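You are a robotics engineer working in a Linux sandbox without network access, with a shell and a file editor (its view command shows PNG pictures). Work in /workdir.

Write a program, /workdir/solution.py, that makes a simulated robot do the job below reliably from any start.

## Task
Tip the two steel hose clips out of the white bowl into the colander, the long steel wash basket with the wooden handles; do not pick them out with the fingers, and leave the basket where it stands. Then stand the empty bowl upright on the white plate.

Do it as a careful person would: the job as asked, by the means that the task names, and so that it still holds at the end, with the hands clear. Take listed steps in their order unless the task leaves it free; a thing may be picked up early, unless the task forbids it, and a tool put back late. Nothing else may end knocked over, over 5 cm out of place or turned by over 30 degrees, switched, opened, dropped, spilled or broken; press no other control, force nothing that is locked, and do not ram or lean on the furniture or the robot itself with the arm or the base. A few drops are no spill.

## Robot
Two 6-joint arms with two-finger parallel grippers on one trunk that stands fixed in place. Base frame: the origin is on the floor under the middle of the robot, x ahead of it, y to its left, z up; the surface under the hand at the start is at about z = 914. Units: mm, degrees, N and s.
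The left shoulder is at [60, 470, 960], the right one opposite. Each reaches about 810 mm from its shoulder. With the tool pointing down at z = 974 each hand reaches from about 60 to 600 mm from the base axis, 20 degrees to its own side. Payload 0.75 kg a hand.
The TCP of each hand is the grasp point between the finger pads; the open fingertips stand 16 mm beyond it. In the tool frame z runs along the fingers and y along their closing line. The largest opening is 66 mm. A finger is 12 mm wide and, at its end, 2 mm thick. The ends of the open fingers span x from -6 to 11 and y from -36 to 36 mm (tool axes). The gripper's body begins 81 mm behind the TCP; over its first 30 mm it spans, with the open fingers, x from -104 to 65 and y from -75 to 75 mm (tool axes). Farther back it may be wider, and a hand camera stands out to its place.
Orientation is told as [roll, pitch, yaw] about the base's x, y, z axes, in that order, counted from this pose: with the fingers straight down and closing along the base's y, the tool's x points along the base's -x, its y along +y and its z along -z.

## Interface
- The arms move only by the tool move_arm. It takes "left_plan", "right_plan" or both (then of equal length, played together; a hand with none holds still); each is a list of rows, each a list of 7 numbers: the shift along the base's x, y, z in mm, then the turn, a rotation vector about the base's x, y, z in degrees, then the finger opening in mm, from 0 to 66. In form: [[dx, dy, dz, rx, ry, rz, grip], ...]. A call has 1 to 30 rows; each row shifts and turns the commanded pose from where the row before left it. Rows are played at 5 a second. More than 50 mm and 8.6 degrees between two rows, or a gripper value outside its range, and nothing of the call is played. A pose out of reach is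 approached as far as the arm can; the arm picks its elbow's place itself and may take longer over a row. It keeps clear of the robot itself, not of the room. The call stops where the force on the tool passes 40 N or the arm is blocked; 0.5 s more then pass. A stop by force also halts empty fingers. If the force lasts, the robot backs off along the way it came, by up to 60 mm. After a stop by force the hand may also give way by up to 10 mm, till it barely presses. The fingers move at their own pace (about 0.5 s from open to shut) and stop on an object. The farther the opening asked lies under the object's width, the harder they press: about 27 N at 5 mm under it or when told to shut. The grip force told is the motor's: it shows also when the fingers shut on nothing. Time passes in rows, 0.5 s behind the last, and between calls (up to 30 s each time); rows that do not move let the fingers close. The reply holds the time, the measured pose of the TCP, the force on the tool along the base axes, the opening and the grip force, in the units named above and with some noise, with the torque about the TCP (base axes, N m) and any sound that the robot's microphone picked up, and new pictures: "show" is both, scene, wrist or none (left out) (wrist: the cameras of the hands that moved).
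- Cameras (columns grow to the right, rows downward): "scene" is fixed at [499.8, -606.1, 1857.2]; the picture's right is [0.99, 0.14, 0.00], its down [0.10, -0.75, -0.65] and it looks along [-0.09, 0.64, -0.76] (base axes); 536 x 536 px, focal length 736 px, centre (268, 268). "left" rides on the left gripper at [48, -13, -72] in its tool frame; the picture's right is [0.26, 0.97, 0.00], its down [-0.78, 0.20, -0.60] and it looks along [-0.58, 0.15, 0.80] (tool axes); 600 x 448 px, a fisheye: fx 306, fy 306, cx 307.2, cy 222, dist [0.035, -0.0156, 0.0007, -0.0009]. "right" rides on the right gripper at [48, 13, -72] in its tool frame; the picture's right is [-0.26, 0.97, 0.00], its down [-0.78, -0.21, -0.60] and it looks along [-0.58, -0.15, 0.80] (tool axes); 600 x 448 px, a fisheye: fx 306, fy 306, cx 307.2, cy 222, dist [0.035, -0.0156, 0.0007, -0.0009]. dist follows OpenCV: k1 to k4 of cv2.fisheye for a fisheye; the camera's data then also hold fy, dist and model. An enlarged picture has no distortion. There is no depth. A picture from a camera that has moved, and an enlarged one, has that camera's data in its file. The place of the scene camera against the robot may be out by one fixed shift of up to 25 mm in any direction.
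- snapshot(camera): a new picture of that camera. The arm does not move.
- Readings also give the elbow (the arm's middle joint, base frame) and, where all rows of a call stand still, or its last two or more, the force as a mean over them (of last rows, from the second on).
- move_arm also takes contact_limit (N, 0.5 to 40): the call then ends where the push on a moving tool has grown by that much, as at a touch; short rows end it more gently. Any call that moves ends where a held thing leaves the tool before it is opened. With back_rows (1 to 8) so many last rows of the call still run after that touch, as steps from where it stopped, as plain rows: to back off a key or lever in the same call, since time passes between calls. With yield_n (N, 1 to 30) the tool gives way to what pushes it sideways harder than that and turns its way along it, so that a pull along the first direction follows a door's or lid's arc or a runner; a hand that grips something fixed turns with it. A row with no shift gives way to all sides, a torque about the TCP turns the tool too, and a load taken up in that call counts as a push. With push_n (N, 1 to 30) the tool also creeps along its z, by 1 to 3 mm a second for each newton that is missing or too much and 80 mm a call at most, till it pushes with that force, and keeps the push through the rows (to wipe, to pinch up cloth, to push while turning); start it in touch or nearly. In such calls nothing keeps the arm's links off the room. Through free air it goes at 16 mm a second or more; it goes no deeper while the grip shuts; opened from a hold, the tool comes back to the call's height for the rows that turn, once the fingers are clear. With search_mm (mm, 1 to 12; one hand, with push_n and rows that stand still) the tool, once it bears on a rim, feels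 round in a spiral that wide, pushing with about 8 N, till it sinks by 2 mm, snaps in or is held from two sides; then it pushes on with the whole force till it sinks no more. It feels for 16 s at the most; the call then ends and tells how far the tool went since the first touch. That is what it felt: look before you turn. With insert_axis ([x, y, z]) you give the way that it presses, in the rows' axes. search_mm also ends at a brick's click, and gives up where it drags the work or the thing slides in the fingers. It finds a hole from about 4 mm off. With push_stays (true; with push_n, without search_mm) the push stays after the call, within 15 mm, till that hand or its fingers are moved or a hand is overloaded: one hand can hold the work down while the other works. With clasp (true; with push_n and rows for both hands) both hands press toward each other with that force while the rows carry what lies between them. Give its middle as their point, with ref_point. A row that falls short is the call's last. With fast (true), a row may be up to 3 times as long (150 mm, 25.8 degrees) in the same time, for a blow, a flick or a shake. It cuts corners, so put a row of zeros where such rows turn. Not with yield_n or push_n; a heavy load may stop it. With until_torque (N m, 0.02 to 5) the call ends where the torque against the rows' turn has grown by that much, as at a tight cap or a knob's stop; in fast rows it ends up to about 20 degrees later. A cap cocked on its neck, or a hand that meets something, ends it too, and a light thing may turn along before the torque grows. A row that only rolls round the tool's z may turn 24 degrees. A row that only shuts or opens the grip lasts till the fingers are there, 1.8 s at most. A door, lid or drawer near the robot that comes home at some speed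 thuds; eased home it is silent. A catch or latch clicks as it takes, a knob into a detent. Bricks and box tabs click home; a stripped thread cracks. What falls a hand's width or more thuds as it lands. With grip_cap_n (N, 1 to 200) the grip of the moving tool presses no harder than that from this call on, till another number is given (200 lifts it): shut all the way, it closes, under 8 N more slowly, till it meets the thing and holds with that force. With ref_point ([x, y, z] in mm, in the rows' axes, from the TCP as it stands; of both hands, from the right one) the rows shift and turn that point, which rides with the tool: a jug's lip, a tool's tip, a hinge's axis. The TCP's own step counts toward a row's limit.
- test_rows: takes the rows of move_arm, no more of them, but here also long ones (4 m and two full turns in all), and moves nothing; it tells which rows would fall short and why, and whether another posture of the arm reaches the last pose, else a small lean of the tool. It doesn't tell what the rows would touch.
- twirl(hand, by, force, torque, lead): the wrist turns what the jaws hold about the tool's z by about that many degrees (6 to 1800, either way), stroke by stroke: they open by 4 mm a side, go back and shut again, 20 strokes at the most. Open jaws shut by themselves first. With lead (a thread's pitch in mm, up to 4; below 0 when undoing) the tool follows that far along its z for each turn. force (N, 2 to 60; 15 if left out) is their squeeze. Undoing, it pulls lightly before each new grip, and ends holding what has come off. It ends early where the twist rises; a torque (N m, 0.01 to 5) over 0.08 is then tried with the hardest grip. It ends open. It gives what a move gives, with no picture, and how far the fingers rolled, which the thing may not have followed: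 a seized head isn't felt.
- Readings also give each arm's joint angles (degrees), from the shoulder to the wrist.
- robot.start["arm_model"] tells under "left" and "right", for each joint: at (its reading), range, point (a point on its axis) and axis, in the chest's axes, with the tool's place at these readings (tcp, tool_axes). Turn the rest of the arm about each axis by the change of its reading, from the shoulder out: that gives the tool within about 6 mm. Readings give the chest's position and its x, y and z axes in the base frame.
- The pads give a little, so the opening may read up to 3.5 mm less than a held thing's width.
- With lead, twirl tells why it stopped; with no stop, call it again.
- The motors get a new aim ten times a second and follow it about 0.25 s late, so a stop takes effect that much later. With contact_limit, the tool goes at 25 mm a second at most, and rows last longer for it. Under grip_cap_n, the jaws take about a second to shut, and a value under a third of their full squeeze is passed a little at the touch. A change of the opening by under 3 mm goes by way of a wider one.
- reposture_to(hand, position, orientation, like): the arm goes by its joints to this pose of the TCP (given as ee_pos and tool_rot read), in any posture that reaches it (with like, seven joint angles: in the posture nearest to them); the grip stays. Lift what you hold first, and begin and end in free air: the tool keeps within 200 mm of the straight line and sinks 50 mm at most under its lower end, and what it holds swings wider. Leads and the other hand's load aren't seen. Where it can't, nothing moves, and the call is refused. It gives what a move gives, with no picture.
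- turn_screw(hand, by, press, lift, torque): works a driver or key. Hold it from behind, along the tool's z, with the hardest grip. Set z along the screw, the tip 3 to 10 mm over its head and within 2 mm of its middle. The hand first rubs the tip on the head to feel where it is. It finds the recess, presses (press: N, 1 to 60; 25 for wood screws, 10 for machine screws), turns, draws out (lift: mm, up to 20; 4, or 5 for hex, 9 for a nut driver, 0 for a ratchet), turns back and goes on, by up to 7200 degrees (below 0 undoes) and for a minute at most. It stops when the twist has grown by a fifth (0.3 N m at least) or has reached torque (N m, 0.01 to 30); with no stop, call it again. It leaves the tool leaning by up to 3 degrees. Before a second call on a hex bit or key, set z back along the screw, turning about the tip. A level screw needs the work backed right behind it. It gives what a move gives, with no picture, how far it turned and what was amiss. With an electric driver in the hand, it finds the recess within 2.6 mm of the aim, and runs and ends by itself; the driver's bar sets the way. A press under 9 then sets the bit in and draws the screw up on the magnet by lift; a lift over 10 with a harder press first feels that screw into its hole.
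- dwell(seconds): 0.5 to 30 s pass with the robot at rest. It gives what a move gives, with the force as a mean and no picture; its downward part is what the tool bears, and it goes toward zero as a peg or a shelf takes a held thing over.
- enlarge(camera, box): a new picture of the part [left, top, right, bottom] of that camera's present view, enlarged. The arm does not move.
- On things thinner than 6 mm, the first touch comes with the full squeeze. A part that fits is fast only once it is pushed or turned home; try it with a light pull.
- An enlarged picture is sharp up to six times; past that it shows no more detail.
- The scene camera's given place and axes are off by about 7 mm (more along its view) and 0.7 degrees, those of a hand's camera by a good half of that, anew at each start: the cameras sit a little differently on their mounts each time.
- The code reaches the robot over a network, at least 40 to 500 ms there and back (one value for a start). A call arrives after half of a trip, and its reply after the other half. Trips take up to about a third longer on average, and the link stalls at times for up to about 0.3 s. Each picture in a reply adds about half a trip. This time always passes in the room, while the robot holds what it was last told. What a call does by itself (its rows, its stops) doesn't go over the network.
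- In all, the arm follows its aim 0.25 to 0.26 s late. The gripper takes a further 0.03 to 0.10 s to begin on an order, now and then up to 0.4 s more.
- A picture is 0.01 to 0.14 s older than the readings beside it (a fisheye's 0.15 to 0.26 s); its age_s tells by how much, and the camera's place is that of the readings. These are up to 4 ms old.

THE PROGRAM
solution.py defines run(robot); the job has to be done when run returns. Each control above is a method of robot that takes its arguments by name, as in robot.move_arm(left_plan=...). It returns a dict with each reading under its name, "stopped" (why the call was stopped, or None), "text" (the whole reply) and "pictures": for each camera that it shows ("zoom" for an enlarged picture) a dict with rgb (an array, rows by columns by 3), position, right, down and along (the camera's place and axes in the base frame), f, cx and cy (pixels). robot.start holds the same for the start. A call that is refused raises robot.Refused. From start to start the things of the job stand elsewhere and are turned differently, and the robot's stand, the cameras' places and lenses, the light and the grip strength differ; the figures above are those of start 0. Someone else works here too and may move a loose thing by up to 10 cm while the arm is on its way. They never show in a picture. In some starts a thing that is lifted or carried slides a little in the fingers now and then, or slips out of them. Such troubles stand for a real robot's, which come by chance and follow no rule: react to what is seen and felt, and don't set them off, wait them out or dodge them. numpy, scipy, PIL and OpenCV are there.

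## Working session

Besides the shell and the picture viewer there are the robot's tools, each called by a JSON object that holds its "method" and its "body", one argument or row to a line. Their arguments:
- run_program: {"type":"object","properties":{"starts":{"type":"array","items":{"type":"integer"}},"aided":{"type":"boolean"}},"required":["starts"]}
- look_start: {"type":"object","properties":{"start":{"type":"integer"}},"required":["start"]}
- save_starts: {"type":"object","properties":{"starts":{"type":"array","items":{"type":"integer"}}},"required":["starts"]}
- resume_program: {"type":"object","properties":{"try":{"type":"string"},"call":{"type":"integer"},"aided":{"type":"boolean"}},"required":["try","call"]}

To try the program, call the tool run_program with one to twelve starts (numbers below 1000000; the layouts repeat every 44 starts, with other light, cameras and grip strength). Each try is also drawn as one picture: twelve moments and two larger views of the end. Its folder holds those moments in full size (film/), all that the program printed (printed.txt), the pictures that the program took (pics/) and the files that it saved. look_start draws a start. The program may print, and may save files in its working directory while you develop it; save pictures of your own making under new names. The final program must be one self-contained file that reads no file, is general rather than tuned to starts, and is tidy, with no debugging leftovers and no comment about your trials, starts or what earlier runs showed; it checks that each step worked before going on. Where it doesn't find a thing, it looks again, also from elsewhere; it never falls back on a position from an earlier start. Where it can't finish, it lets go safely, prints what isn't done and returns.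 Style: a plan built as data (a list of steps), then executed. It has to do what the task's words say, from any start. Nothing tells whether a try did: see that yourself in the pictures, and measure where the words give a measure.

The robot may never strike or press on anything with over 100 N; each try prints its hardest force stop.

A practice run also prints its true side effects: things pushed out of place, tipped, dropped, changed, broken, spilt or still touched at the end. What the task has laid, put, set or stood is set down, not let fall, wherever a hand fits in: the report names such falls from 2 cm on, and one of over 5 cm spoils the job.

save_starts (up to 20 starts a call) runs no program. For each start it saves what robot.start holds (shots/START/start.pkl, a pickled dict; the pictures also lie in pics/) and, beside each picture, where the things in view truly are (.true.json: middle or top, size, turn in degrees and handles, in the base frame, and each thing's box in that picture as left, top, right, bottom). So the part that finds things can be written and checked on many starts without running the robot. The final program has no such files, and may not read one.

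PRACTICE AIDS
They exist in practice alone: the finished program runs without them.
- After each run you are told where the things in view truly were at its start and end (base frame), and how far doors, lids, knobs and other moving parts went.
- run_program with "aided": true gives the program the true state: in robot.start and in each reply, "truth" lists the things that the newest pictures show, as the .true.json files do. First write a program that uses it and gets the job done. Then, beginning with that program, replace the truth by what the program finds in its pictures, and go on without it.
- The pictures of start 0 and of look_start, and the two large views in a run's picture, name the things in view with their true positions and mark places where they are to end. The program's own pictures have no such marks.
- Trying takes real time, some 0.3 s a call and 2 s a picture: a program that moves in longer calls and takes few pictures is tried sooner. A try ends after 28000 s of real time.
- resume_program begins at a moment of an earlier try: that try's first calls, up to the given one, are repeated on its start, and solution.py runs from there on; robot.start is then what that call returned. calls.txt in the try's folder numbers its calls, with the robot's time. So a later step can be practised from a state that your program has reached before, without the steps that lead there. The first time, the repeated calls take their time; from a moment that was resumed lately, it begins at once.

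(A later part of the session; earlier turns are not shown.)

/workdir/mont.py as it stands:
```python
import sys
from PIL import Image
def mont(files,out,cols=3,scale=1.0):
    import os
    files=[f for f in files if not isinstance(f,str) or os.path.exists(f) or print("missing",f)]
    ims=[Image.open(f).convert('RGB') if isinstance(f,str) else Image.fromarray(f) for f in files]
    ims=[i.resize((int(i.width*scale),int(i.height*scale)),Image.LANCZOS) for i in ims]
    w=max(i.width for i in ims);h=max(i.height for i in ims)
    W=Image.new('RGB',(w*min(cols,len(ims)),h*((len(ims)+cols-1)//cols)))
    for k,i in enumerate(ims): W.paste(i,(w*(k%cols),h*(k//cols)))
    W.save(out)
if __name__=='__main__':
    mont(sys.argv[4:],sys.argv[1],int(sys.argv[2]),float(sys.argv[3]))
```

{"method": "run_program", "body": {
  "starts": [20,21,22,23,24,25,26,27,28,29,30,31]
}}

```text
start 20: the program ran to its end; ended at 107 s after 51 calls; force stops 0; side effects: none; picture: runs/020_start20/film.png
truly, at the start (base frame, mm): cereal bowl middle [470.0, 150.0, 948.0], turned -90.0 degrees; colander middle [419.0, -95.0, 963.0], turned 11.0 degrees; hose clip middle [468.0, 137.0, 930.0], turned -89.0 degrees; hose clip middle [472.0, 163.0, 930.0], turned -89.0 degrees; plate top [396.0, 428.0, 920.0], turned 72.0 degrees; side plate middle [396.0, 428.0, 924.0], turned 72.0 degrees; wood screw middle [595.0, -500.0, 968.0], slid to 0.0 (shut 0.0, open 24.0); sponge middle [585.0, 460.0, 930.0]; timber cleat middle [595.0, -500.0, 933.0], turned -90.0 degrees; cross screwdriver middle [545.0, -750.0, 929.0], turned -86.0 degrees; spoon middle [605.0, -315.0, 923.0], turned -2.0 degrees
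truly, at the end (base frame, mm): cereal bowl middle [398.0, 423.0, 954.0], turned -102.0 degrees; colander middle [419.0, -95.0, 963.0], turned 11.0 degrees; hose clip middle [401.0, -80.0, 923.0], turned -28.0 degrees; hose clip middle [376.0, -71.0, 923.0], turned -28.0 degrees; plate top [396.0, 428.0, 920.0], turned 72.0 degrees; side plate middle [396.0, 428.0, 924.0], turned 72.0 degrees; wood screw middle [595.0, -500.0, 968.0], slid to 0.0 (shut 0.0, open 24.0); sponge middle [585.0, 460.0, 930.0]; timber cleat middle [595.0, -500.0, 933.0], turned -90.0 degrees; cross screwdriver middle [545.0, -750.0, 929.0], turned -86.0 degrees; spoon middle [605.0, -315.0, 923.0], turned -2.0 degrees
truly, parts that move: wood screw slides from 0 (shut) to 24 (open) mm: 0 at the start, 0 to 0 on the way, 0 at the end; cloth drawer slides from 0 (shut) to 380 (open) mm: 0 at the start, 0 to 0 on the way, 0 at the end; tool drawer slides from 0 (shut) to 380 (open) mm: 0 at the start, 0 to 0 on the way, 0 at the end
Done.

start 21: the program ran to its end; ended at 108 s after 50 calls; force stops 0; side effects: none; picture: runs/020_start21/film.png
truly, at the start (base frame, mm): cereal bowl middle [470.0, 150.0, 948.0], turned -90.0 degrees; colander middle [455.0, -73.0, 963.0], turned 175.0 degrees; hose clip middle [468.0, 137.0, 930.0], turned -89.0 degrees; hose clip middle [472.0, 163.0, 930.0], turned -89.0 degrees; plate top [376.0, 385.0, 920.0], turned 176.0 degrees; side plate middle [376.0, 385.0, 924.0], turned 176.0 degrees; wood screw middle [595.0, -500.0, 968.0], slid to 0.0 (shut 0.0, open 24.0); sponge middle [585.0, 460.0, 930.0]; timber cleat middle [595.0, -500.0, 933.0], turned -90.0 degrees; cross screwdriver middle [545.0, -750.0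, 929.0], turned -86.0 degrees; spoon middle [605.0, -315.0, 923.0], turned -2.0 degrees
truly, at the end (base frame, mm): cereal bowl middle [380.0, 373.0, 954.0], turned -119.0 degrees; colander middle [455.0, -73.0, 963.0], turned 175.0 degrees; hose clip middle [464.0, -88.0, 923.0], turned -118.0 degrees; hose clip middle [473.0, -63.0, 923.0], turned -118.0 degrees; plate top [376.0, 385.0, 920.0], turned 176.0 degrees; side plate middle [376.0, 385.0, 924.0], turned 176.0 degrees; wood screw middle [595.0, -500.0, 968.0], slid to 0.0 (shut 0.0, open 24.0); sponge middle [585.0, 460.0, 930.0]; timber cleat middle [595.0, -500.0, 933.0], turned -90.0 degrees; cross screwdriver middle [545.0, -750.0, 929.0], turned -86.0 degrees; spoon middle [605.0, -315.0, 923.0], turned -2.0 degrees
truly, parts that move: wood screw slides from 0 (shut) to 24 (open) mm: 0 at the start, 0 to 0 on the way, 0 at the end; cloth drawer slides from 0 (shut) to 380 (open) mm: 0 at the start, 0 to 0 on the way, 0 at the end; tool drawer slides from 0 (shut) to 380 (open) mm: 0 at the start, 0 to 0 on the way, 0 at the end
Done.

start 22: the program ran to its end; ended at 90 s after 53 calls; force stops 0; side effects: none; picture: runs/020_start22/film.png
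truly, at the start (base frame, mm): cereal bowl middle [470.0, 150.0, 948.0], turned -90.0 degrees; colander middle [434.0, -70.0, 963.0], turned -174.0 degrees; hose clip middle [468.0, 137.0, 930.0], turned -89.0 degrees; hose clip middle [472.0, 163.0, 930.0], turned -89.0 degrees; plate top [347.0, 389.0, 920.0], turned -106.0 degrees; side plate middle [347.0, 389.0, 924.0], turned -106.0 degrees; wood screw middle [595.0, -500.0, 968.0], slid to 0.0 (shut 0.0, open 24.0); sponge middle [585.0, 460.0, 930.0]; timber cleat middle [595.0, -500.0, 933.0], turned -90.0 degrees; cross screwdriver middle [545.0, -750.0, 929.0], turned -86.0 degrees; spoon middle [605.0, -315.0, 923.0], turned -2.0 degrees
truly, at the end (base frame, mm): cereal bowl middle [345.0, 387.0, 954.0], turned -105.0 degrees; colander middle [434.0, -70.0, 963.0], turned -174.0 degrees; hose clip middle [370.0, -84.0, 923.0], turned -55.0 degrees; hose clip middle [352.0, -64.0, 923.0], turned -55.0 degrees; plate top [347.0, 389.0, 920.0], turned -106.0 degrees; side plate middle [347.0, 389.0, 924.0], turned -106.0 degrees; wood screw middle [595.0, -500.0, 968.0], slid to 0.0 (shut 0.0, open 24.0); sponge middle [585.0, 460.0, 930.0]; timber cleat middle [595.0, -500.0, 933.0], turned -90.0 degrees; cross screwdriver middle [545.0, -750.0, 929.0], turned -86.0 degrees; spoon middle [605.0, -315.0, 923.0], turned -2.0 degrees
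truly, parts that move: wood screw slides from 0 (shut) to 24 (open) mm: 0 at the start, 0 to 0 on the way, 0 at the end; cloth drawer slides from 0 (shut) to 380 (open) mm: 0 at the start, 0 to 0 on the way, 0 at the end; tool drawer slides from 0 (shut) to 380 (open) mm: 0 at the start, 0 to 0 on the way, 0 at the end; dishwasher start button slides from 0 (shut) to 3 (open) mm: -0 at the start, -0 to -0 on the way, -0 at the end
Done.

start 23: the program ran to its end; ended at 98 s after 53 calls; force stops 0; side effects: none; picture: runs/020_start23/film.png
truly, at the start (base frame, mm): cereal bowl middle [470.0, 100.0, 948.0], turned -90.0 degrees; colander middle [425.0, -86.0, 963.0], turned -2.0 degrees; hose clip middle [468.0, 87.0, 930.0], turned -89.0 degrees; hose clip middle [472.0, 113.0, 930.0], turned -89.0 degrees; plate top [394.0, 311.0, 920.0], turned -75.0 degrees; side plate middle [394.0, 311.0, 924.0], turned -75.0 degrees; wood screw middle [595.0, -550.0, 968.0], slid to 0.0 (shut 0.0, open 24.0); sponge middle [585.0, 410.0, 930.0]; timber cleat middle [595.0, -550.0, 933.0], turned -90.0 degrees; spoon middle [605.0, -365.0, 923.0], turned -2.0 degrees; microfibre cloth middle [610.0, 663.0, 917.0], its own corners [[498.0, 775.0, 917.0], [497.0, 552.0, 917.0], [721.0, 550.0, 918.0], [723.0, 775.0, 918.0]], 100% lying open
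truly, at the end (base frame, mm): cereal bowl middle [401.0, 309.0, 954.0], turned -113.0 degrees; colander middle [425.0, -86.0, 963.0], turned -2.0 degrees; hose clip middle [421.0, -69.0, 923.0], turned -50.0 degrees; hose clip middle [401.0, -51.0, 923.0], turned -50.0 degrees; plate top [394.0, 311.0, 920.0], turned -75.0 degrees; side plate middle [394.0, 311.0, 924.0], turned -75.0 degrees; wood screw middle [595.0, -550.0, 968.0], slid to 0.0 (shut 0.0, open 24.0); sponge middle [585.0, 410.0, 930.0]; timber cleat middle [595.0, -550.0, 933.0], turned -90.0 degrees; spoon middle [605.0, -365.0, 923.0], turned -2.0 degrees; microfibre cloth middle [610.0, 663.0, 917.0], its own corners [[498.0, 775.0, 917.0], [497.0, 552.0, 917.0], [721.0, 550.0, 918.0], [723.0, 775.0, 918.0]], 100% lying open
truly, parts that move: wood screw slides from 0 (shut) to 24 (open) mm: 0 at the start, 0 to 0 on the way, 0 at the end; cloth drawer slides from 0 (shut) to 380 (open) mm: 0 at the start, 0 to 0 on the way, 0 at the end; tool drawer slides from 0 (shut) to 380 (open) mm: 0 at the start, 0 to 0 on the way, 0 at the end; dishwasher start button slides from 0 (shut) to 3 (open) mm: -0 at the start, -0 to -0 on the way, -0 at the end
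Done.

start 24: the program ran to its end; ended at 93 s after 50 calls; force stops 0; side effects: none; picture: runs/020_start24/film.png
truly, at the start (base frame, mm): cereal bowl middle [470.0, 150.0, 948.0], turned -90.0 degrees; colander middle [447.0, -91.0, 963.0], turned 165.0 degrees; hose clip middle [468.0, 137.0, 930.0], turned -89.0 degrees; hose clip middle [472.0, 163.0, 930.0], turned -89.0 degrees; plate top [358.0, 380.0, 920.0], turned -148.0 degrees; side plate middle [358.0, 380.0, 924.0], turned -148.0 degrees; wood screw middle [595.0, -500.0, 968.0], slid to 0.0 (shut 0.0, open 24.0); sponge middle [585.0, 460.0, 930.0]; timber cleat middle [595.0, -500.0, 933.0], turned -90.0 degrees; cross screwdriver middle [545.0, -750.0, 929.0], turned -86.0 degrees; spoon middle [605.0, -315.0, 923.0], turned -2.0 degrees
truly, at the end (base frame, mm): cereal bowl middle [359.0, 376.0, 954.0], turned -116.0 degrees; colander middle [447.0, -91.0, 963.0], turned 165.0 degrees; hose clip middle [394.0, -86.0, 923.0], turned -18.0 degrees; hose clip middle [367.0, -82.0, 923.0], turned -18.0 degrees; plate top [358.0, 380.0, 920.0], turned -148.0 degrees; side plate middle [358.0, 380.0, 924.0], turned -148.0 degrees; wood screw middle [595.0, -500.0, 968.0], slid to 0.0 (shut 0.0, open 24.0); sponge middle [585.0, 460.0, 930.0]; timber cleat middle [595.0, -500.0, 933.0], turned -90.0 degrees; cross screwdriver middle [545.0, -750.0, 929.0], turned -86.0 degrees; spoon middle [605.0, -315.0, 923.0], turned -2.0 degrees
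truly, parts that move: wood screw slides from 0 (shut) to 24 (open) mm: 0 at the start, 0 to 0 on the way, 0 at the end; cloth drawer slides from 0 (shut) to 380 (open) mm: 0 at the start, 0 to 0 on the way, 0 at the end; tool drawer slides from 0 (shut) to 380 (open) mm: 0 at the start, 0 to 0 on the way, 0 at the end; dishwasher start button slides from 0 (shut) to 3 (open) mm: -0 at the start, -0 to -0 on the way, -0 at the end
Done.

start 25: the program ran to its end; ended at 95 s after 52 calls; force stops 0; side effects: none; picture: runs/020_start25/film.png
truly, at the start (base frame, mm): cereal bowl middle [470.0, 150.0, 948.0], turned -90.0 degrees; colander middle [470.0, -30.0, 963.0], turned 0.0 degrees; hose clip middle [468.0, 137.0, 930.0], turned -89.0 degrees; hose clip middle [472.0, 163.0, 930.0], turned -89.0 degrees; plate top [411.0, 417.0, 920.0], turned 76.0 degrees; side plate middle [411.0, 417.0, 924.0], turned 76.0 degrees; wood screw middle [595.0, -500.0, 968.0], slid to 0.0 (shut 0.0, open 24.0); sponge middle [585.0, 460.0, 930.0]; timber cleat middle [595.0, -500.0, 933.0], turned -90.0 degrees; cross screwdriver middle [545.0, -750.0, 929.0], turned -86.0 degrees; spoon middle [605.0, -315.0, 923.0], turned -2.0 degrees
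truly, at the end (base frame, mm): cereal bowl middle [404.0, 421.0, 954.0], turned -99.0 degrees; colander middle [470.0, -30.0, 963.0], turned 0.0 degrees; hose clip middle [442.0, -2.0, 923.0], turned -82.0 degrees; hose clip middle [434.0, 23.0, 923.0], turned -82.0 degrees; plate top [411.0, 417.0, 920.0], turned 76.0 degrees; side plate middle [411.0, 417.0, 924.0], turned 76.0 degrees; wood screw middle [595.0, -500.0, 968.0], slid to 0.0 (shut 0.0, open 24.0); sponge middle [585.0, 460.0, 930.0]; timber cleat middle [595.0, -500.0, 933.0], turned -90.0 degrees; cross screwdriver middle [545.0, -750.0, 929.0], turned -86.0 degrees; spoon middle [605.0, -315.0, 923.0], turned -2.0 degrees
truly, parts that move: wood screw slides from 0 (shut) to 24 (open) mm: 0 at the start, 0 to 0 on the way, 0 at the end; cloth drawer slides from 0 (shut) to 380 (open) mm: 0 at the start, 0 to 0 on the way, 0 at the end; tool drawer slides from 0 (shut) to 380 (open) mm: 0 at the start, 0 to 0 on the way, 0 at the end; dishwasher start button slides from 0 (shut) to 3 (open) mm: -0 at the start, -0 to -0 on the way, -0 at the end
Done.

start 26: the program ran to its end; ended at 91 s after 51 calls; force stops 0; side effects: none; picture: runs/020_start26/film.png
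truly, at the start (base frame, mm): cereal bowl middle [470.0, 150.0, 948.0], turned -90.0 degrees; colander middle [463.0, -99.0, 963.0], turned -178.0 degrees; hose clip middle [468.0, 137.0, 930.0], turned -89.0 degrees; hose clip middle [472.0, 163.0, 930.0], turned -89.0 degrees; plate top [364.0, 448.0, 920.0], turned -49.0 degrees; side plate middle [364.0, 448.0, 924.0], turned -49.0 degrees; wood screw middle [595.0, -500.0, 968.0], slid to 0.0 (shut 0.0, open 24.0); sponge middle [585.0, 460.0, 930.0]; timber cleat middle [595.0, -500.0, 933.0], turned -90.0 degrees; cross screwdriver middle [545.0, -750.0, 929.0], turned -86.0 degrees; spoon middle [605.0, -315.0, 923.0], turned -2.0 degrees
truly, at the end (base frame, mm): cereal bowl middle [367.0, 448.0, 954.0], turned -103.0 degrees; colander middle [463.0, -99.0, 963.0], turned -178.0 degrees; hose clip middle [445.0, -64.0, 923.0], turned -64.0 degrees; hose clip middle [429.0, -42.0, 923.0], turned -64.0 degrees; plate top [364.0, 448.0, 920.0], turned -49.0 degrees; side plate middle [364.0, 448.0, 924.0], turned -49.0 degrees; wood screw middle [595.0, -500.0, 968.0], slid to 0.0 (shut 0.0, open 24.0); sponge middle [585.0, 460.0, 930.0]; timber cleat middle [595.0, -500.0, 933.0], turned -90.0 degrees; cross screwdriver middle [545.0, -750.0, 929.0], turned -86.0 degrees; spoon middle [605.0, -315.0, 923.0], turned -2.0 degrees
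truly, parts that move: wood screw slides from 0 (shut) to 24 (open) mm: 0 at the start, 0 to 0 on the way, 0 at the end; cloth drawer slides from 0 (shut) to 380 (open) mm: 0 at the start, 0 to 0 on the way, 0 at the end; tool drawer slides from 0 (shut) to 380 (open) mm: 0 at the start, 0 to 0 on the way, 0 at the end; dishwasher start button slides from 0 (shut) to 3 (open) mm: -0 at the start, -0 to -0 on the way, -0 at the end
Done.

start 27: the program ran to its end; ended at 105 s after 59 calls; force stops 0; side effects: none; picture: runs/020_start27/film.png
truly, at the start (base frame, mm): cereal bowl middle [520.0, 150.0, 948.0], turned -90.0 degrees; colander middle [520.0, -30.0, 963.0], turned 0.0 degrees; hose clip middle [518.0, 137.0, 930.0], turned -89.0 degrees; hose clip middle [522.0, 163.0, 930.0], turned -89.0 degrees; plate top [475.0, 347.0, 920.0], turned 89.0 degrees; side plate middle [475.0, 347.0, 924.0], turned 89.0 degrees; wood screw middle [645.0, -500.0, 968.0], slid to 0.0 (shut 0.0, open 24.0); sponge middle [635.0, 460.0, 930.0]; timber cleat middle [645.0, -500.0, 933.0], turned -90.0 degrees
truly, at the end (base frame, mm): cereal bowl middle [473.0, 348.0, 954.0], turned -94.0 degrees; colander middle [520.0, -30.0, 963.0], turned 0.0 degrees; hose clip middle [508.0, 30.0, 923.0], turned 60.0 degrees; hose clip middle [499.0, 5.0, 923.0], turned 60.0 degrees; plate top [475.0, 347.0, 920.0], turned 89.0 degrees; side plate middle [475.0, 347.0, 924.0], turned 89.0 degrees; wood screw middle [645.0, -500.0, 968.0], slid to 0.0 (shut 0.0, open 24.0); sponge middle [635.0, 460.0, 930.0]; timber cleat middle [645.0, -500.0, 933.0], turned -90.0 degrees
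truly, parts that move: wood screw slides from 0 (shut) to 24 (open) mm: 0 at the start, 0 to 0 on the way, 0 at the end; cloth drawer slides from 0 (shut) to 380 (open) mm: 0 at the start, 0 to 0 on the way, 0 at the end; tool drawer slides from 0 (shut) to 380 (open) mm: 0 at the start, 0 to 0 on the way, 0 at the end; dishwasher start button slides from 0 (shut) to 3 (open) mm: -0 at the start, -0 to -0 on the way, -0 at the end
Done.

start 28: the program ran to its end; ended at 155 s after 98 calls; force stops 0; side effects: none; picture: runs/020_start28/film.png
truly, at the start (base frame, mm): cereal bowl middle [520.0, 100.0, 948.0], turned -90.0 degrees; colander middle [493.0, -143.0, 963.0], turned 18.0 degrees; hose clip middle [518.0, 87.0, 930.0], turned -89.0 degrees; hose clip middle [522.0, 113.0, 930.0], turned -89.0 degrees; plate top [421.0, 294.0, 920.0], turned 177.0 degrees; side plate middle [421.0, 294.0, 924.0], turned 177.0 degrees; wood screw middle [645.0, -550.0, 968.0], slid to 0.0 (shut 0.0, open 24.0); sponge middle [635.0, 410.0, 930.0]; timber cleat middle [645.0, -550.0, 933.0], turned -90.0 degrees
truly, at the end (base frame, mm): cereal bowl middle [409.0, 305.0, 954.0], turned -106.0 degrees; colander middle [493.0, -143.0, 963.0], turned 18.0 degrees; hose clip middle [492.0, -193.0, 923.0], turned -95.0 degrees; hose clip middle [490.0, -167.0, 923.0], turned -95.0 degrees; plate top [421.0, 294.0, 920.0], turned 177.0 degrees; side plate middle [421.0, 294.0, 924.0], turned 177.0 degrees; sponge middle [635.0, 410.0, 930.0]; wood screw middle [645.0, -550.0, 968.0], slid to 0.0 (shut 0.0, open 24.0); timber cleat middle [645.0, -550.0, 933.0], turned -90.0 degrees
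truly, parts that move: wood screw slides from 0 (shut) to 24 (open) mm: 0 at the start, 0 to 0 on the way, 0 at the end; cloth drawer slides from 0 (shut) to 380 (open) mm: 0 at the start, 0 to 0 on the way, 0 at the end; tool drawer slides from 0 (shut) to 380 (open) mm: 0 at the start, 0 to 0 on the way, 0 at the end; dishwasher start button slides from 0 (shut) to 3 (open) mm: -0 at the start, -0 to -0 on the way, -0 at the end
Done.

start 29: the program ran to its end; ended at 132 s after 76 calls; force stops 0; side effects: none; picture: runs/020_start29/film.png
truly, at the start (base frame, mm): cereal bowl middle [570.0, -50.0, 948.0], turned -90.0 degrees; colander middle [570.0, -230.0, 963.0], turned 0.0 degrees; hose clip middle [568.0, -63.0, 930.0], turned -89.0 degrees; hose clip middle [572.0, -37.0, 930.0], turned -89.0 degrees; plate top [469.0, 202.0, 920.0], turned 96.0 degrees; side plate middle [469.0, 202.0, 924.0], turned 96.0 degrees
truly, at the end (base frame, mm): cereal bowl middle [465.0, 200.0, 954.0], turned -76.0 degrees; colander middle [570.0, -230.0, 963.0], turned 0.0 degrees; hose clip middle [513.0, -264.0, 923.0], turned -115.0 degrees; hose clip middle [520.0, -239.0, 923.0], turned -115.0 degrees; plate top [469.0, 202.0, 920.0], turned 96.0 degrees; side plate middle [469.0, 202.0, 924.0], turned 96.0 degrees
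truly, parts that move: cloth drawer slides from 0 (shut) to 380 (open) mm: 0 at the start, 0 to 0 on the way, 0 at the end; tool drawer slides from 0 (shut) to 380 (open) mm: 0 at the start, 0 to 0 on the way, 0 at the end
Done.

start 30: the program ran to its end; ended at 104 s after 51 calls; force stops 0; side effects: none; picture: runs/020_start30/film.png
truly, at the start (base frame, mm): cereal bowl middle [470.0, 100.0, 948.0], turned -90.0 degrees; colander middle [412.0, -126.0, 963.0], turned -4.0 degrees; hose clip middle [468.0, 87.0, 930.0], turned -89.0 degrees; hose clip middle [472.0, 113.0, 930.0], turned -89.0 degrees; plate top [391.0, 327.0, 920.0], turned 119.0 degrees; side plate middle [391.0, 327.0, 924.0], turned 119.0 degrees; wood screw middle [595.0, -550.0, 968.0], slid to 0.0 (shut 0.0, open 24.0); sponge middle [585.0, 410.0, 930.0]; timber cleat middle [595.0, -550.0, 933.0], turned -90.0 degrees; spoon middle [605.0, -365.0, 923.0], turned -2.0 degrees; microfibre cloth middle [610.0, 663.0, 917.0], its own corners [[498.0, 775.0, 917.0], [497.0, 552.0, 917.0], [721.0, 550.0, 918.0], [723.0, 775.0, 918.0]], 100% lying open
truly, at the end (base frame, mm): cereal bowl middle [382.0, 330.0, 954.0], turned -117.0 degrees; colander middle [412.0, -126.0, 963.0], turned -4.0 degrees; hose clip middle [388.0, -117.0, 923.0], turned -16.0 degrees; hose clip middle [362.0, -114.0, 923.0], turned -16.0 degrees; plate top [391.0, 327.0, 920.0], turned 119.0 degrees; side plate middle [391.0, 327.0, 924.0], turned 119.0 degrees; wood screw middle [595.0, -550.0, 968.0], slid to 0.0 (shut 0.0, open 24.0); sponge middle [585.0, 410.0, 930.0]; timber cleat middle [595.0, -550.0, 933.0], turned -90.0 degrees; spoon middle [605.0, -365.0, 923.0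], turned -2.0 degrees; microfibre cloth middle [610.0, 663.0, 917.0], its own corners [[498.0, 775.0, 917.0], [497.0, 552.0, 917.0], [721.0, 550.0, 918.0], [723.0, 775.0, 918.0]], 100% lying open
truly, parts that move: wood screw slides from 0 (shut) to 24 (open) mm: 0 at the start, 0 to 0 on the way, 0 at the end; cloth drawer slides from 0 (shut) to 380 (open) mm: 0 at the start, 0 to 0 on the way, 0 at the end; tool drawer slides from 0 (shut) to 380 (open) mm: 0 at the start, 0 to 0 on the way, 0 at the end
Done.

start 31: the program ran to its end; ended at 88 s after 50 calls; force stops 0; side effects: none; picture: runs/020_start31/film.png
truly, at the start (base frame, mm): cereal bowl middle [470.0, 150.0, 948.0], turned -90.0 degrees; colander middle [470.0, -30.0, 963.0], turned 0.0 degrees; hose clip middle [468.0, 137.0, 930.0], turned -89.0 degrees; hose clip middle [472.0, 163.0, 930.0], turned -89.0 degrees; plate top [361.0, 443.0, 920.0], turned -64.0 degrees; side plate middle [361.0, 443.0, 924.0], turned -64.0 degrees; wood screw middle [595.0, -500.0, 968.0], slid to 0.0 (shut 0.0, open 24.0); sponge middle [585.0, 460.0, 930.0]; timber cleat middle [595.0, -500.0, 933.0], turned -90.0 degrees; cross screwdriver middle [545.0, -750.0, 929.0], turned -86.0 degrees; spoon middle [605.0, -315.0, 923.0], turned -2.0 degrees
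truly, at the end (base frame, mm): cereal bowl middle [364.0, 443.0, 954.0], turned -107.0 degrees; colander middle [470.0, -30.0, 963.0], turned 0.0 degrees; hose clip middle [401.0, -38.0, 923.0], turned -63.0 degrees; hose clip middle [386.0, -16.0, 923.0], turned -63.0 degrees; plate top [361.0, 443.0, 920.0], turned -64.0 degrees; side plate middle [361.0, 443.0, 924.0], turned -64.0 degrees; wood screw middle [595.0, -500.0, 968.0], slid to 0.0 (shut 0.0, open 24.0); sponge middle [585.0, 460.0, 930.0]; timber cleat middle [595.0, -500.0, 933.0], turned -90.0 degrees; cross screwdriver middle [545.0, -750.0, 929.0], turned -86.0 degrees; spoon middle [605.0, -315.0, 923.0], turned -2.0 degrees
truly, parts that move: wood screw slides from 0 (shut) to 24 (open) mm: 0 at the start, 0 to 0 on the way, 0 at the end; cloth drawer slides from 0 (shut) to 380 (open) mm: 0 at the start, 0 to 0 on the way, 0 at the end; tool drawer slides from 0 (shut) to 380 (open) mm: 0 at the start, 0 to 0 on the way, 0 at the end
Done.
```

```bash
cd /workdir && ls runs | tail -14 && ls runs/020_start20 runs/020_start20/film && python mont.py m020.png 4 0.7 $(for s in $(seq 20 31); do ls runs/020_start$s/film/11_*.png | head -1; done)
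```

```text
019_start319
019_start369
020_start20
020_start21
020_start22
020_start23
020_start24
020_start25
020_start26
020_start27
020_start28
020_start29
020_start30
020_start31
runs/020_start20:
calls.txt
film
film.png
pics
printed.txt
solution.py

runs/020_start20/film:
00_0s.png
01_16s.png
02_26s.png
03_28s.png
04_40s.png
05_53s.png
06_59s.png
07_68s.png
08_83s.png
09_92s.png
10_102s.png
11_107s.png
```

```bash
cd /workdir && cat src/40_job.py
```

```text
# --------------------------------------------------------------------------------------- moving

BRISK, STEADY, SLOW, CREEP = 28.0, 18.0, 10.0, 3.0  # mm per row
MM_PER_DEGREE = 4.0
ROWS_PER_CALL = 30


def length(step):
    return max(np.linalg.norm(step[:3]), MM_PER_DEGREE * np.linalg.norm(step[3:]), 1e-6)


def paced(path, pace):
    """Poses at even intervals of at most `pace` along a path, without its first pose."""
    steps = [change(start, end) for start, end in zip(path, path[1:])]
    covered = np.cumsum([0] + [length(step) for step in steps])
    marks = np.linspace(0, covered[-1], int(np.ceil(covered[-1] / pace)) + 1)[1:-1]
    parts, legs = np.modf(np.interp(marks, covered, np.arange(len(path))))
    return [changed(path[leg], part * steps[leg])
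            for leg, part in zip(legs.astype(int), parts)] + [path[-1]]


class Arm:
    """One arm with its last readings (`tool`, `opening`) and its last orders (`aim`, `grip`)."""

    def __init__(self, robot, hand):
        self.robot, self.hand = robot, hand
        self.read(robot.start)
        self.aim = self.home = self.tool
        self.grip = WIDE

    def read(self, reply):
        rotation = Rotation.from_euler("xyz", reply[f"{self.hand}_tool_rot"], degrees=True)
        self.tool = pose(reply[f"{self.hand}_ee_pos"], rotation.as_matrix()) @ FINGERS_DOWN
        self.opening = reply[f"{self.hand}_opening"]

    def play(self, path, pace, **options):
        """Move along a path and come to rest. Returns why the arm stopped short, if it did."""
        poses = paced([self.aim, *path], pace) + [path[-1]] * 2
        for first in range(0, len(poses), ROWS_PER_CALL):
            part = [self.aim] + poses[first:first + ROWS_PER_CALL]
            rows = [change(start, end).tolist() + [self.grip] for start, end in zip(part, part[1:])]
            reply = self.robot.move_arm(**{f"{self.hand}_plan": rows}, show="none", **options)
            self.read(reply)
            self.aim = part[-1]
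            if reply["stopped"] or length(change(self.tool, self.aim)) > 2 * SAG:
                self.aim = self.tool
                return reply["stopped"] or "it fell short of its aim"
        return None

    def move(self, path, pace=BRISK):
        """Move to the end of a path. On an outstretched arm friction alone may read as an
        overload, so there a stopped move is taken up again, twice at most."""
        was_holding = self.holds()
        for _ in range(3):
            stopped = self.play(path, pace)
            require(self.holds() or not was_holding, "the bowl slipped out of the fingers")
            if not stopped or posture(self.hand, self.tool).stretch < STRETCH_LIMIT - 30:
                break
            path = path[np.argmin([length(change(self.tool, ahead)) for ahead in path]):]
        require(not stopped, f"the {self.hand} arm was stopped on its way")

    def holds(self):
        return self.grip == SHUT and self.opening > 1.5

    def travel(self, tool):
        if length(change(self.aim, tool)) > 2:
            self.move(swing(self.hand, self.aim, tool))

        self.grip = opening
        self.play([self.aim], SLOW)

    def allow_for_lag(self):
        """Count the next move from where the tool is: its lag persists while it keeps its way."""
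        self.aim = self.tool

    def sink_to(self, tool):
        """Come down to a pose. A hand that sticks above it is sent on once more."""
        for most_above in (5, 9):
            self.allow_for_lag()
            self.move([tool], SLOW)
            if place(self.tool)[2] - place(tool)[2] < most_above:
                return
        raise Setback(f"the {self.hand} hand does not get down to its place")


# -------------------------------------------------------------------------------------- looking

WORK_AREA = ((500.0, 0.0), (255.0, 660.0))  # middle and half sizes of the counter in reach
NEARBY = (135.0, 135.0)  # how far a thing may be from where it was last seen
LEANINGS = turn(np.vstack([ring(tilt, count=tilt // 2 + 4) for tilt in range(9, 46, 9)]))
LOOKOUTS = ((300, 470, 0), (300, 400, -45), (330, 180, -25))  # x, y and yaw of the left hand


class Eyes:
    """The cameras, and the places at which they last saw the things."""

    def __init__(self, robot, arms):
        self.robot, self.arms = robot, arms
        self.places = {}
        self.correction = np.zeros(3)  # of the scene camera's place
        self.mounts = dict.fromkeys(arms)  # errors of the hand cameras' places

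    def view(self, camera, thing, picture=None):
        """A camera's view, in which a thing is to be looked for."""
        picture = picture or self.robot.snapshot(camera=camera)["pictures"][camera]
        blockers = [arm_balls(hand, arm.tool, arm.opening) for hand, arm in self.arms.items()]
        if thing is not BOWL and BOWL in self.places:
            blockers.append(balls_at(self.places[BOWL], BOWL_BALLS + [0, 0, 0, 6]))
        if camera not in self.arms:
            return View(picture, np.vstack(blockers), correction=self.correction)
        arm = self.arms[camera]
        if self.mounts[camera] is None and arm.opening > WIDE - 1:
            self.mounts[camera] = mount_error(picture, arm.tool)
        mount = np.zeros(3) if self.mounts[camera] is None else self.mounts[camera]
        return View(picture, np.vstack(blockers), arm.tool, arm.tool[:3, :3] @ mount)

    def close_up(self, view, thing, frame):
        """An enlarged view of a dish that the scene camera shows; any other view as it is."""
        if view.on_hand or thing is BASKET:
            return view
        pixels = view.pixels(carried(frame, thing.points))
        corners = np.clip([pixels.min(0) - 14, pixels.max(0) + 14], 0, view.rgb.shape[1::-1])
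        reply = self.robot.enlarge(camera="scene", box=corners.astype(int).ravel().tolist())
        return self.view("scene", thing, reply["pictures"]["zoom"])

    def seek(self, thing, view, around=None, extent=NEARBY, leaning=False):
        """Look for a thing, by default near its last place, and note where it is. A hand's camera
        cannot tell how a dish leans, so it keeps to what is known of that."""
        last = self.places.get(thing, pose())
        centre = np.array([*around, COUNTER + thing.height]) if around else place(last)
        up = last[:3, 2] if view.on_hand else Z
        if thing is BASKET:
            span = 90 if around else 30
            attitudes = turn(Z, heading(last) + np.arange(-span, span, 2.5))
        else:
            attitudes = LEANINGS if leaning else righting(pose(), up)[None]
        guesses = [*likely_poses(view, thing, attitudes, centre, extent)] + [last] * (not around)
        sightings = filter(None, (
            follow_up(self.close_up(view, thing, guess), thing, guess) for guess in guesses
            if view.shows(carried(guess, thing.points)).mean() > LEAST_SHARE))
        sighting = best_of(sightings) if thing is BASKET else next(sightings, None)
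        if sighting:
            self.places[thing] = grounded(view, thing, sighting.pose, up)
        return sighting

    def survey(self):
        """Find all three things afresh: from above, else with the hands' cameras."""
        self.places = {}
        for camera in self.viewpoints():
            picture = self.robot.snapshot(camera=camera)["pictures"][camera]
            for thing, leaning in ((BOWL, False), (BOWL, True), (PLATE, False), (BASKET, False)):
                if thing not in self.places and (camera == "scene" or not leaning):
                    self.seek(thing, self.view(camera, thing, picture), *WORK_AREA, leaning)
                    if camera != "scene" and self.bowl_from_plate() < PLATE_RADIUS:
                        self.places.pop(thing, None)  # from close by, one rim passes for either
            missing = [thing.name for thing in (BOWL, PLATE, BASKET) if thing not in self.places]
            if not missing:
                return
        raise Setback(f"the {' and the '.join(missing)} cannot be found standing on the counter")

    def bowl_from_plate(self):
        known = BOWL in self.places and PLATE in self.places
        return apart(self.places[BOWL], self.places[PLATE]) if known else np.inf

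    def viewpoints(self):
        """Cameras to look through, each brought to a new place before it is named."""
        yield "scene"
        for hand, arm in self.arms.items():
            for x, y, yaw in LOOKOUTS:
                position = (x, SIDE[hand] * y, place(arm.home)[2])
                arm.travel(pose(position) @ turn(Z, SIDE[hand] * yaw) @ FINGERS_DOWN)
                yield hand
            yield "scene"
            arm.travel(arm.home)

    def align(self):
        """Correct the scene camera's place, and with it the other things' places, so that it sees
        the bowl where a hand has just seen it. Returns whether the bowl was in plain view."""
        bowl = self.places[BOWL]
        sighting = self.seek(BOWL, self.view("scene", BOWL), extent=(70, 70))
        plain = bool(sighting) and sighting.share > 0.5
        if plain:
            self.correction += place(bowl) - place(sighting.pose)
            shift = pose((place(bowl) - place(self.places[BOWL])) * [1, 1, 0])
            self.places = {thing: shift @ frame for thing, frame in self.places.items()}
        self.places[BOWL] = bowl
        return plain

    def track(self, thing, *cameras):
        """Look at a thing again and return how far it has moved. It is taken to have stayed only
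        if its place is hidden from all these cameras."""
        before, in_sight = self.places[thing], False
        for camera in cameras:
            view = self.view(camera, thing)
            if self.seek(thing, view):
                shift = apart(before, self.places[thing])
                turned = (heading(self.places[thing]) - heading(before) + 90) % 180 - 90
                if view.on_hand and shift < 20:
                    self.places[thing] = before
                return shift + 2 * abs(turned) * (thing is BASKET)
            in_sight |= view.shows(carried(before, thing.points), margin=10).mean() > 0.6
        require(not in_sight, f"the {thing.name} is no longer where it was")
        return 0.0


# -------------------------------------------------------------------------------------- the job

ROUNDS, MOST_REPEATS, MOST_POURS = 12, 4, 3
ON_PLATE = 25.0  # how far the bowl may stand from the plate's middle
MOST_SLIDE = 22.0  # how much of a turn of the bowl in the fingers the wrist makes up for
FIRM_HOLD = (5.5, 17.0)  # openings of fingers that are shut deep on the bowl's curved wall
CLUTTERED, CLUTTERED_IN_HAND = 0.06, 0.09  # shares of fine detail that mean a clip is in the bowl


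class Job:
    """What is known of the job's state, and the steps that plans are made of."""

    def __init__(self, robot):
        self.arms = {hand: Arm(robot, hand) for hand in SIDE}
        self.eyes = Eyes(robot, self.arms)
        self.calibrated = self.emptied = self.spilt = self.aloft = False
        self.pours = 0
        self.intended = self.held = None  # the bowl's pose in the tool frame
        self.skew = pose()  # how the hand at work is turned from its readings
        self.taken_from = None  # where the hand that holds the bowl saw it stand

    def execute(self, plan):
        for step in plan:
            getattr(self, step.action)(*step.arguments)

    # Plans.

    def free_hands(self, way="put_aside"):
        """Steps that set a held bowl down in the given way and take both hands home."""
        plan = []
        for hand, arm in self.arms.items():
            if arm.holds():
                plan += [Step(way, (hand,))] * self.aloft + [Step("release", (hand,))]
            plan += [Step("park", (hand,))]
        return plan

    def take_stock(self):
        return [Step("survey", ())] + [Step("calibrate", ())] * (not self.calibrated)

    def remaining(self):
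        poured = self.emptied or self.pours >= MOST_POURS
        if poured and self.on_plate():
            return []
        return make_plan(*(self.eyes.places[thing] for thing in (BOWL, PLATE, BASKET)), poured)

    # Checks and parts of steps.

    def on_plate(self):
        return self.eyes.bowl_from_plate() < ON_PLATE and upright(self.eyes.places[BOWL])

    def undone(self):
        parts = (("the clips are not tipped into the basket", self.emptied and not self.spilt),
                 ("the bowl does not stand on the plate", self.on_plate()))
        return [part for part, done in parts if not done]

    def easiest(self, best_way, hand, *where):
        """The best stance or pour, or None. Where making up for all of the bowl's slide in the
        fingers would strain the arm, part of the slide is left as a tilt."""
        slide, options = change(self.intended, self.held), []
        for part in (1, 0.6, 0.3, 0):
            held = changed(self.intended, part * slide)
            cost, way = best_way(hand, held, *where, self.eyes.places[BASKET])
            options.append((cost + ((1 - part) * length(slide) / 25)**2, way, held))
        cost, way, self.held = min(options, key=lambda option: option[0])
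        return way if np.isfinite(cost) else None

    def stance(self, hand, bowl):
        tool = self.easiest(best_stance, hand, bowl)
        require(tool is not None, f"the {hand} hand cannot hold the bowl upright at that place")
        return tool

    def landing(self, hand, spot, floor=0.0):
        """The pose that stands the held bowl at a spot, where this hand reads the counter to be."""
        misread = place(self.taken_from)[2] - COUNTER - BOWL_HEIGHT
        return self.stance(hand, standing(place(spot), floor + misread))

    def sight_bowl(self, hand):
        """Look down at the standing bowl and into it; returns how far it is from where expected."""
        before, view = self.eyes.places[BOWL], self.eyes.view(hand, BOWL)
        sighting = self.eyes.seek(BOWL, view)
        require(sighting, f"the {hand} hand does not see the bowl standing under it")
        self.skew = (np.linalg.inv(view.tool) @ self.eyes.places[BOWL]
                     @ np.linalg.inv(sighting.pose) @ view.tool)
        looks_empty = clutter(view, sighting.pose) < CLUTTERED
        if self.pours:
            self.emptied = looks_empty
        else:
            self.spilt = looks_empty
        return place(self.eyes.places[BOWL]) - place(before)

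    def check_hold(self, hand):
        """See how the bowl sits in the fingers; returns whether it looks empty."""
        require(self.arms[hand].holds(), "the bowl is not in the fingers")
        view = self.eyes.view(hand, BOWL)
        seen = held_pose(view, self.intended)
        if seen is None:
            seen = np.linalg.inv(self.skew) @ self.held
        slide = change(self.intended, self.skew @ seen)
        self.held = changed(self.intended, slide / max(np.linalg.norm(slide[3:]) / MOST_SLIDE, 1))
        self.eyes.places[BOWL] = view.tool @ self.held
        return clutter(view, view.tool @ seen) < CLUTTERED_IN_HAND

    def require_firm_hold(self, hand):
        require(FIRM_HOLD[0] < self.arms[hand].opening < FIRM_HOLD[1],
                "the fingers have no firm hold on the bowl")

    def hold_level(self, hand, height=None, drift=0.0):
        """Bring the held bowl upright, with its rim at a height, by default that for carrying."""
        arm, to_tool = self.arms[hand], np.linalg.inv(self.held)
        bowl, basket = arm.aim @ self.held, self.eyes.places[BASKET]
        goal = pose(place(bowl) + drift, (righting(bowl) @ bowl)[:3, :3])
        goal[2, 3] = height or carry_height(hand, goal @ to_tool, self.held, basket)
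        path = [changed(bowl, part * change(bowl, goal)) for part in np.linspace(0.1, 1, 10)]
        arm.move(within_reach(hand, path @ to_tool), STEADY)

    def carry(self, hand, tool):
        arm = self.arms[hand]
        arm.move(carry_path(hand, arm.aim, tool, self.held, self.eyes.places[BASKET]), STEADY)
        self.check_hold(hand)

    def tip(self, hand, pour, start, end, pace):
        """Tilt the bowl on; returns how far it is then seen to be tilted."""
        self.require_firm_hold(hand)
        bowls = np.array([tipped(pour, tilt) for tilt in np.linspace(start, end, 11)])
        self.arms[hand].move(within_reach(hand, bowls @ np.linalg.inv(self.held)), pace)
        self.check_hold(hand)
        return slant(self.eyes.places[BOWL])

    def start_pour(self, hand):
        """Bring the bowl over the basket and tilt it as far as the clips stay in it. Returns the
        pour, or None if the basket is found to have moved meanwhile."""
        pour = self.easiest(best_pour, hand)
        require(pour, f"the {hand} hand cannot tip the bowl over the basket")
        self.carry(hand, pour.level @ np.linalg.inv(self.held))
        if self.eyes.track(BASKET, "scene") < 18:
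            self.tip(hand, pour, 0, SAFE_TILT, STEADY)
            if self.eyes.track(BASKET, "scene") < 18:
                return pour
            self.hold_level(hand)
        return None

    def touch_down(self, hand, tool):
        """Lower the bowl till it bears; returns whether it does so at the height of `tool`. Joint
        friction may pass for a touch, so one that comes early is tried again more firmly."""
        arm = self.arms[hand]
        arm.move([pose(24 * Z) @ tool], SLOW)
        arm.allow_for_lag()
        for newtons in (3, 4, 5, 6, 7, 8):
            touched = arm.play([pose(-30 * Z) @ tool], CREEP, contact_limit=newtons)
            require(arm.holds(), "the bowl slipped out of the fingers")
            if place(arm.tool)[2] < place(tool)[2] + 2.5 * newtons:
                return bool(touched)
        return False

    # The steps of a plan.

    def survey(self):
        self.eyes.survey()

    def calibrate(self):
        """Find the scene camera's error by looking at the bowl from close by, if it is upright."""
        if upright(self.eyes.places[BOWL]):
            hand, tool = vantage(self.eyes.places[BOWL])
            self.reach(hand, tool)
            self.sight_bowl(hand)
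            if not self.eyes.align():
                self.park(hand)
                require(self.eyes.align(), "the scene camera does not see the bowl")
            self.calibrated = True

    def reach(self, hand, tool):
        """Bring an open hand to a pose above the things, with the other hand out of its way."""
        self.park("left" if hand == "right" else "right")
        self.arms[hand].grip = WIDE
        self.arms[hand].travel(tool)

    def grasp(self, hand, lean):
        arm, eyes = self.arms[hand], self.eyes
        self.intended = self.held = np.linalg.inv(grip(hand, lean))
        self.reach(hand, drawn_back(hand, self.stance(hand, eyes.places[BOWL]), HOVER))
        require(np.linalg.norm(self.sight_bowl(hand)) < 45, "the bowl has moved")
        eyes.align()
        require(eyes.track(BASKET, "scene") < 45, "the basket has moved")
        self.held = self.skew @ self.intended
        tool = self.stance(hand, eyes.places[BOWL])
        arm.travel(drawn_back(hand, tool, NEAR))
        shift = self.sight_bowl(hand)
        require(np.linalg.norm(shift) < 22, "the bowl has moved")
        tool = pose(shift) @ tool
        expected = tool @ self.intended
        for opening, waypoint in ((WIDE, poised(tool)), (AJAR, tool)):
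            arm.grip = opening
            arm.sink_to(waypoint)
            seen = fit(eyes.view(hand, BOWL), BOWL, expected, np.diag([7] * 3 + [5] * 3))
            require(seen.support > 0.5 and apart(seen.pose, expected) < 18,
                    "the bowl's wall is not between the fingers")
        self.taken_from, self.aloft = eyes.places[BOWL], False
        arm.set_grip(SHUT)
        self.require_firm_hold(hand)
        self.check_hold(hand)

    def lift(self, hand):
        """Raise the bowl a little, and away from the basket if that stands close. A bowl that
        slides till it hangs by its thin rim goes straight back down."""
        arm, basket = self.arms[hand], self.eyes.places[BASKET]
        local = place(np.linalg.inv(basket) @ self.eyes.places[BOWL])
        gap = box_distance(local, BASKET_OUTSIDE) - BOWL_RADIUS
        away = np.sign(local[1]) * basket[:3, 1] * (abs(local[1]) > BASKET_OUTSIDE[1])
        start, self.aloft = arm.aim, True
        self.hold_level(hand, LOW_CARRY, np.clip(35 - gap, 0, 20) * away)
        if arm.opening < FIRM_HOLD[0]:
            self.aloft = not self.touch_down(hand, start)
        self.require_firm_hold(hand)
        self.check_hold(hand)

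    def pour(self, hand):
        pour = self.start_pour(hand) or self.start_pour(hand) or self.start_pour(hand)
        require(pour, "the basket's place is not certain")
        tilt = FULL_TILT + 6 * self.pours
        reached = self.tip(hand, pour, SAFE_TILT, tilt, SLOW)
        if reached < tilt - 6:
            self.tip(hand, pour, tilt, tilt + min(tilt - reached, 15), SLOW)
        self.pours += 1
        self.hold_level(hand)
        self.emptied = self.check_hold(hand)
        require(self.emptied, "something seems to be left in the bowl")

    def stand_on_plate(self, hand):
        def landing():
            return self.landing(hand, self.eyes.places[PLATE], PLATE_FLOOR)

        for _ in range(3):
            tool = landing()
            self.carry(hand, pose(-80 * (tool @ self.held)[:3, 0]) @ tool)  # the plate in view
            if self.eyes.track(PLATE, "scene", hand) > 40:
                continue
            self.carry(hand, landing())
            bears = self.touch_down(hand, landing())
            self.eyes.places[BOWL] = self.arms[hand].tool @ self.held
            self.eyes.seek(PLATE, self.eyes.view("scene", PLATE))
            if bears and self.eyes.bowl_from_plate() < ON_PLATE:
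                return
            self.hold_level(hand)
        raise Setback("the bowl does not come to stand on the plate")

    def stand_on_counter(self, hand, spot):
        self.carry(hand, self.landing(hand, spot))
        bears = self.touch_down(hand, self.landing(hand, spot))
        require(bears, "the bowl does not reach the counter")

    def put_aside(self, hand):
        """Stand the bowl on a free spot nearby, such as the one it was taken from."""
        arm, plate, basket = self.arms[hand], self.eyes.places[PLATE], self.eyes.places[BASKET]
        self.hold_level(hand)
        spots = [self.taken_from] + free_spots(plate, basket)
        costs = [apart(spot, arm.tool @ self.held) / 20 + 10 * slant(spot)
                 + best_stance(hand, self.held, spot, basket)[0] for spot in spots]
        self.stand_on_counter(hand, standing(place(spots[np.argmin(costs)])))

    def lower(self, hand):
        """Lower the bowl onto whatever is under it."""
        arm = self.arms[hand]
        arm.allow_for_lag()
        arm.play([pose((COUNTER + 20 - place(arm.tool)[2]) * Z) @ arm.tool], CREEP, contact_limit=8)

    def release(self, hand):
        arm = self.arms[hand]
        self.eyes.places[BOWL] = standing(place(arm.tool @ self.held))
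        arm.set_grip(AJAR)
        tool = arm.aim
        arm.move([poised(tool)], STEADY)
        arm.grip = WIDE
        arm.move([drawn_back(hand, tool, HOVER)])

    def park(self, hand):
        arm = self.arms[hand]
        low = COUNTER + 175 - place(arm.aim)[2]
        if low > 10:
            arm.set_grip(AJAR)
            arm.move([drawn_back(hand, arm.aim, low)], STEADY)
        arm.grip = WIDE
        arm.travel(arm.home)


def run(robot):
    job, setbacks = Job(robot), Counter()
    for _ in range(ROUNDS):
        try:
            job.execute(job.free_hands() + job.take_stock())
            plan = job.remaining()
            if not plan:
                break
            job.execute(plan)
        except (Setback, robot.Refused) as setback:
            print(f"Setback: {setback}.")
            job.calibrated = False
            setbacks[str(setback)] += 1
            if setbacks[str(setback)] == MOST_REPEATS:
                break
    for way in ("put_aside", "lower"):
        with suppress(Setback, robot.Refused):
            job.execute(job.free_hands(way))
    print(f"Not done: {'; '.join(job.undone())}." if job.undone() else "Done.")
```

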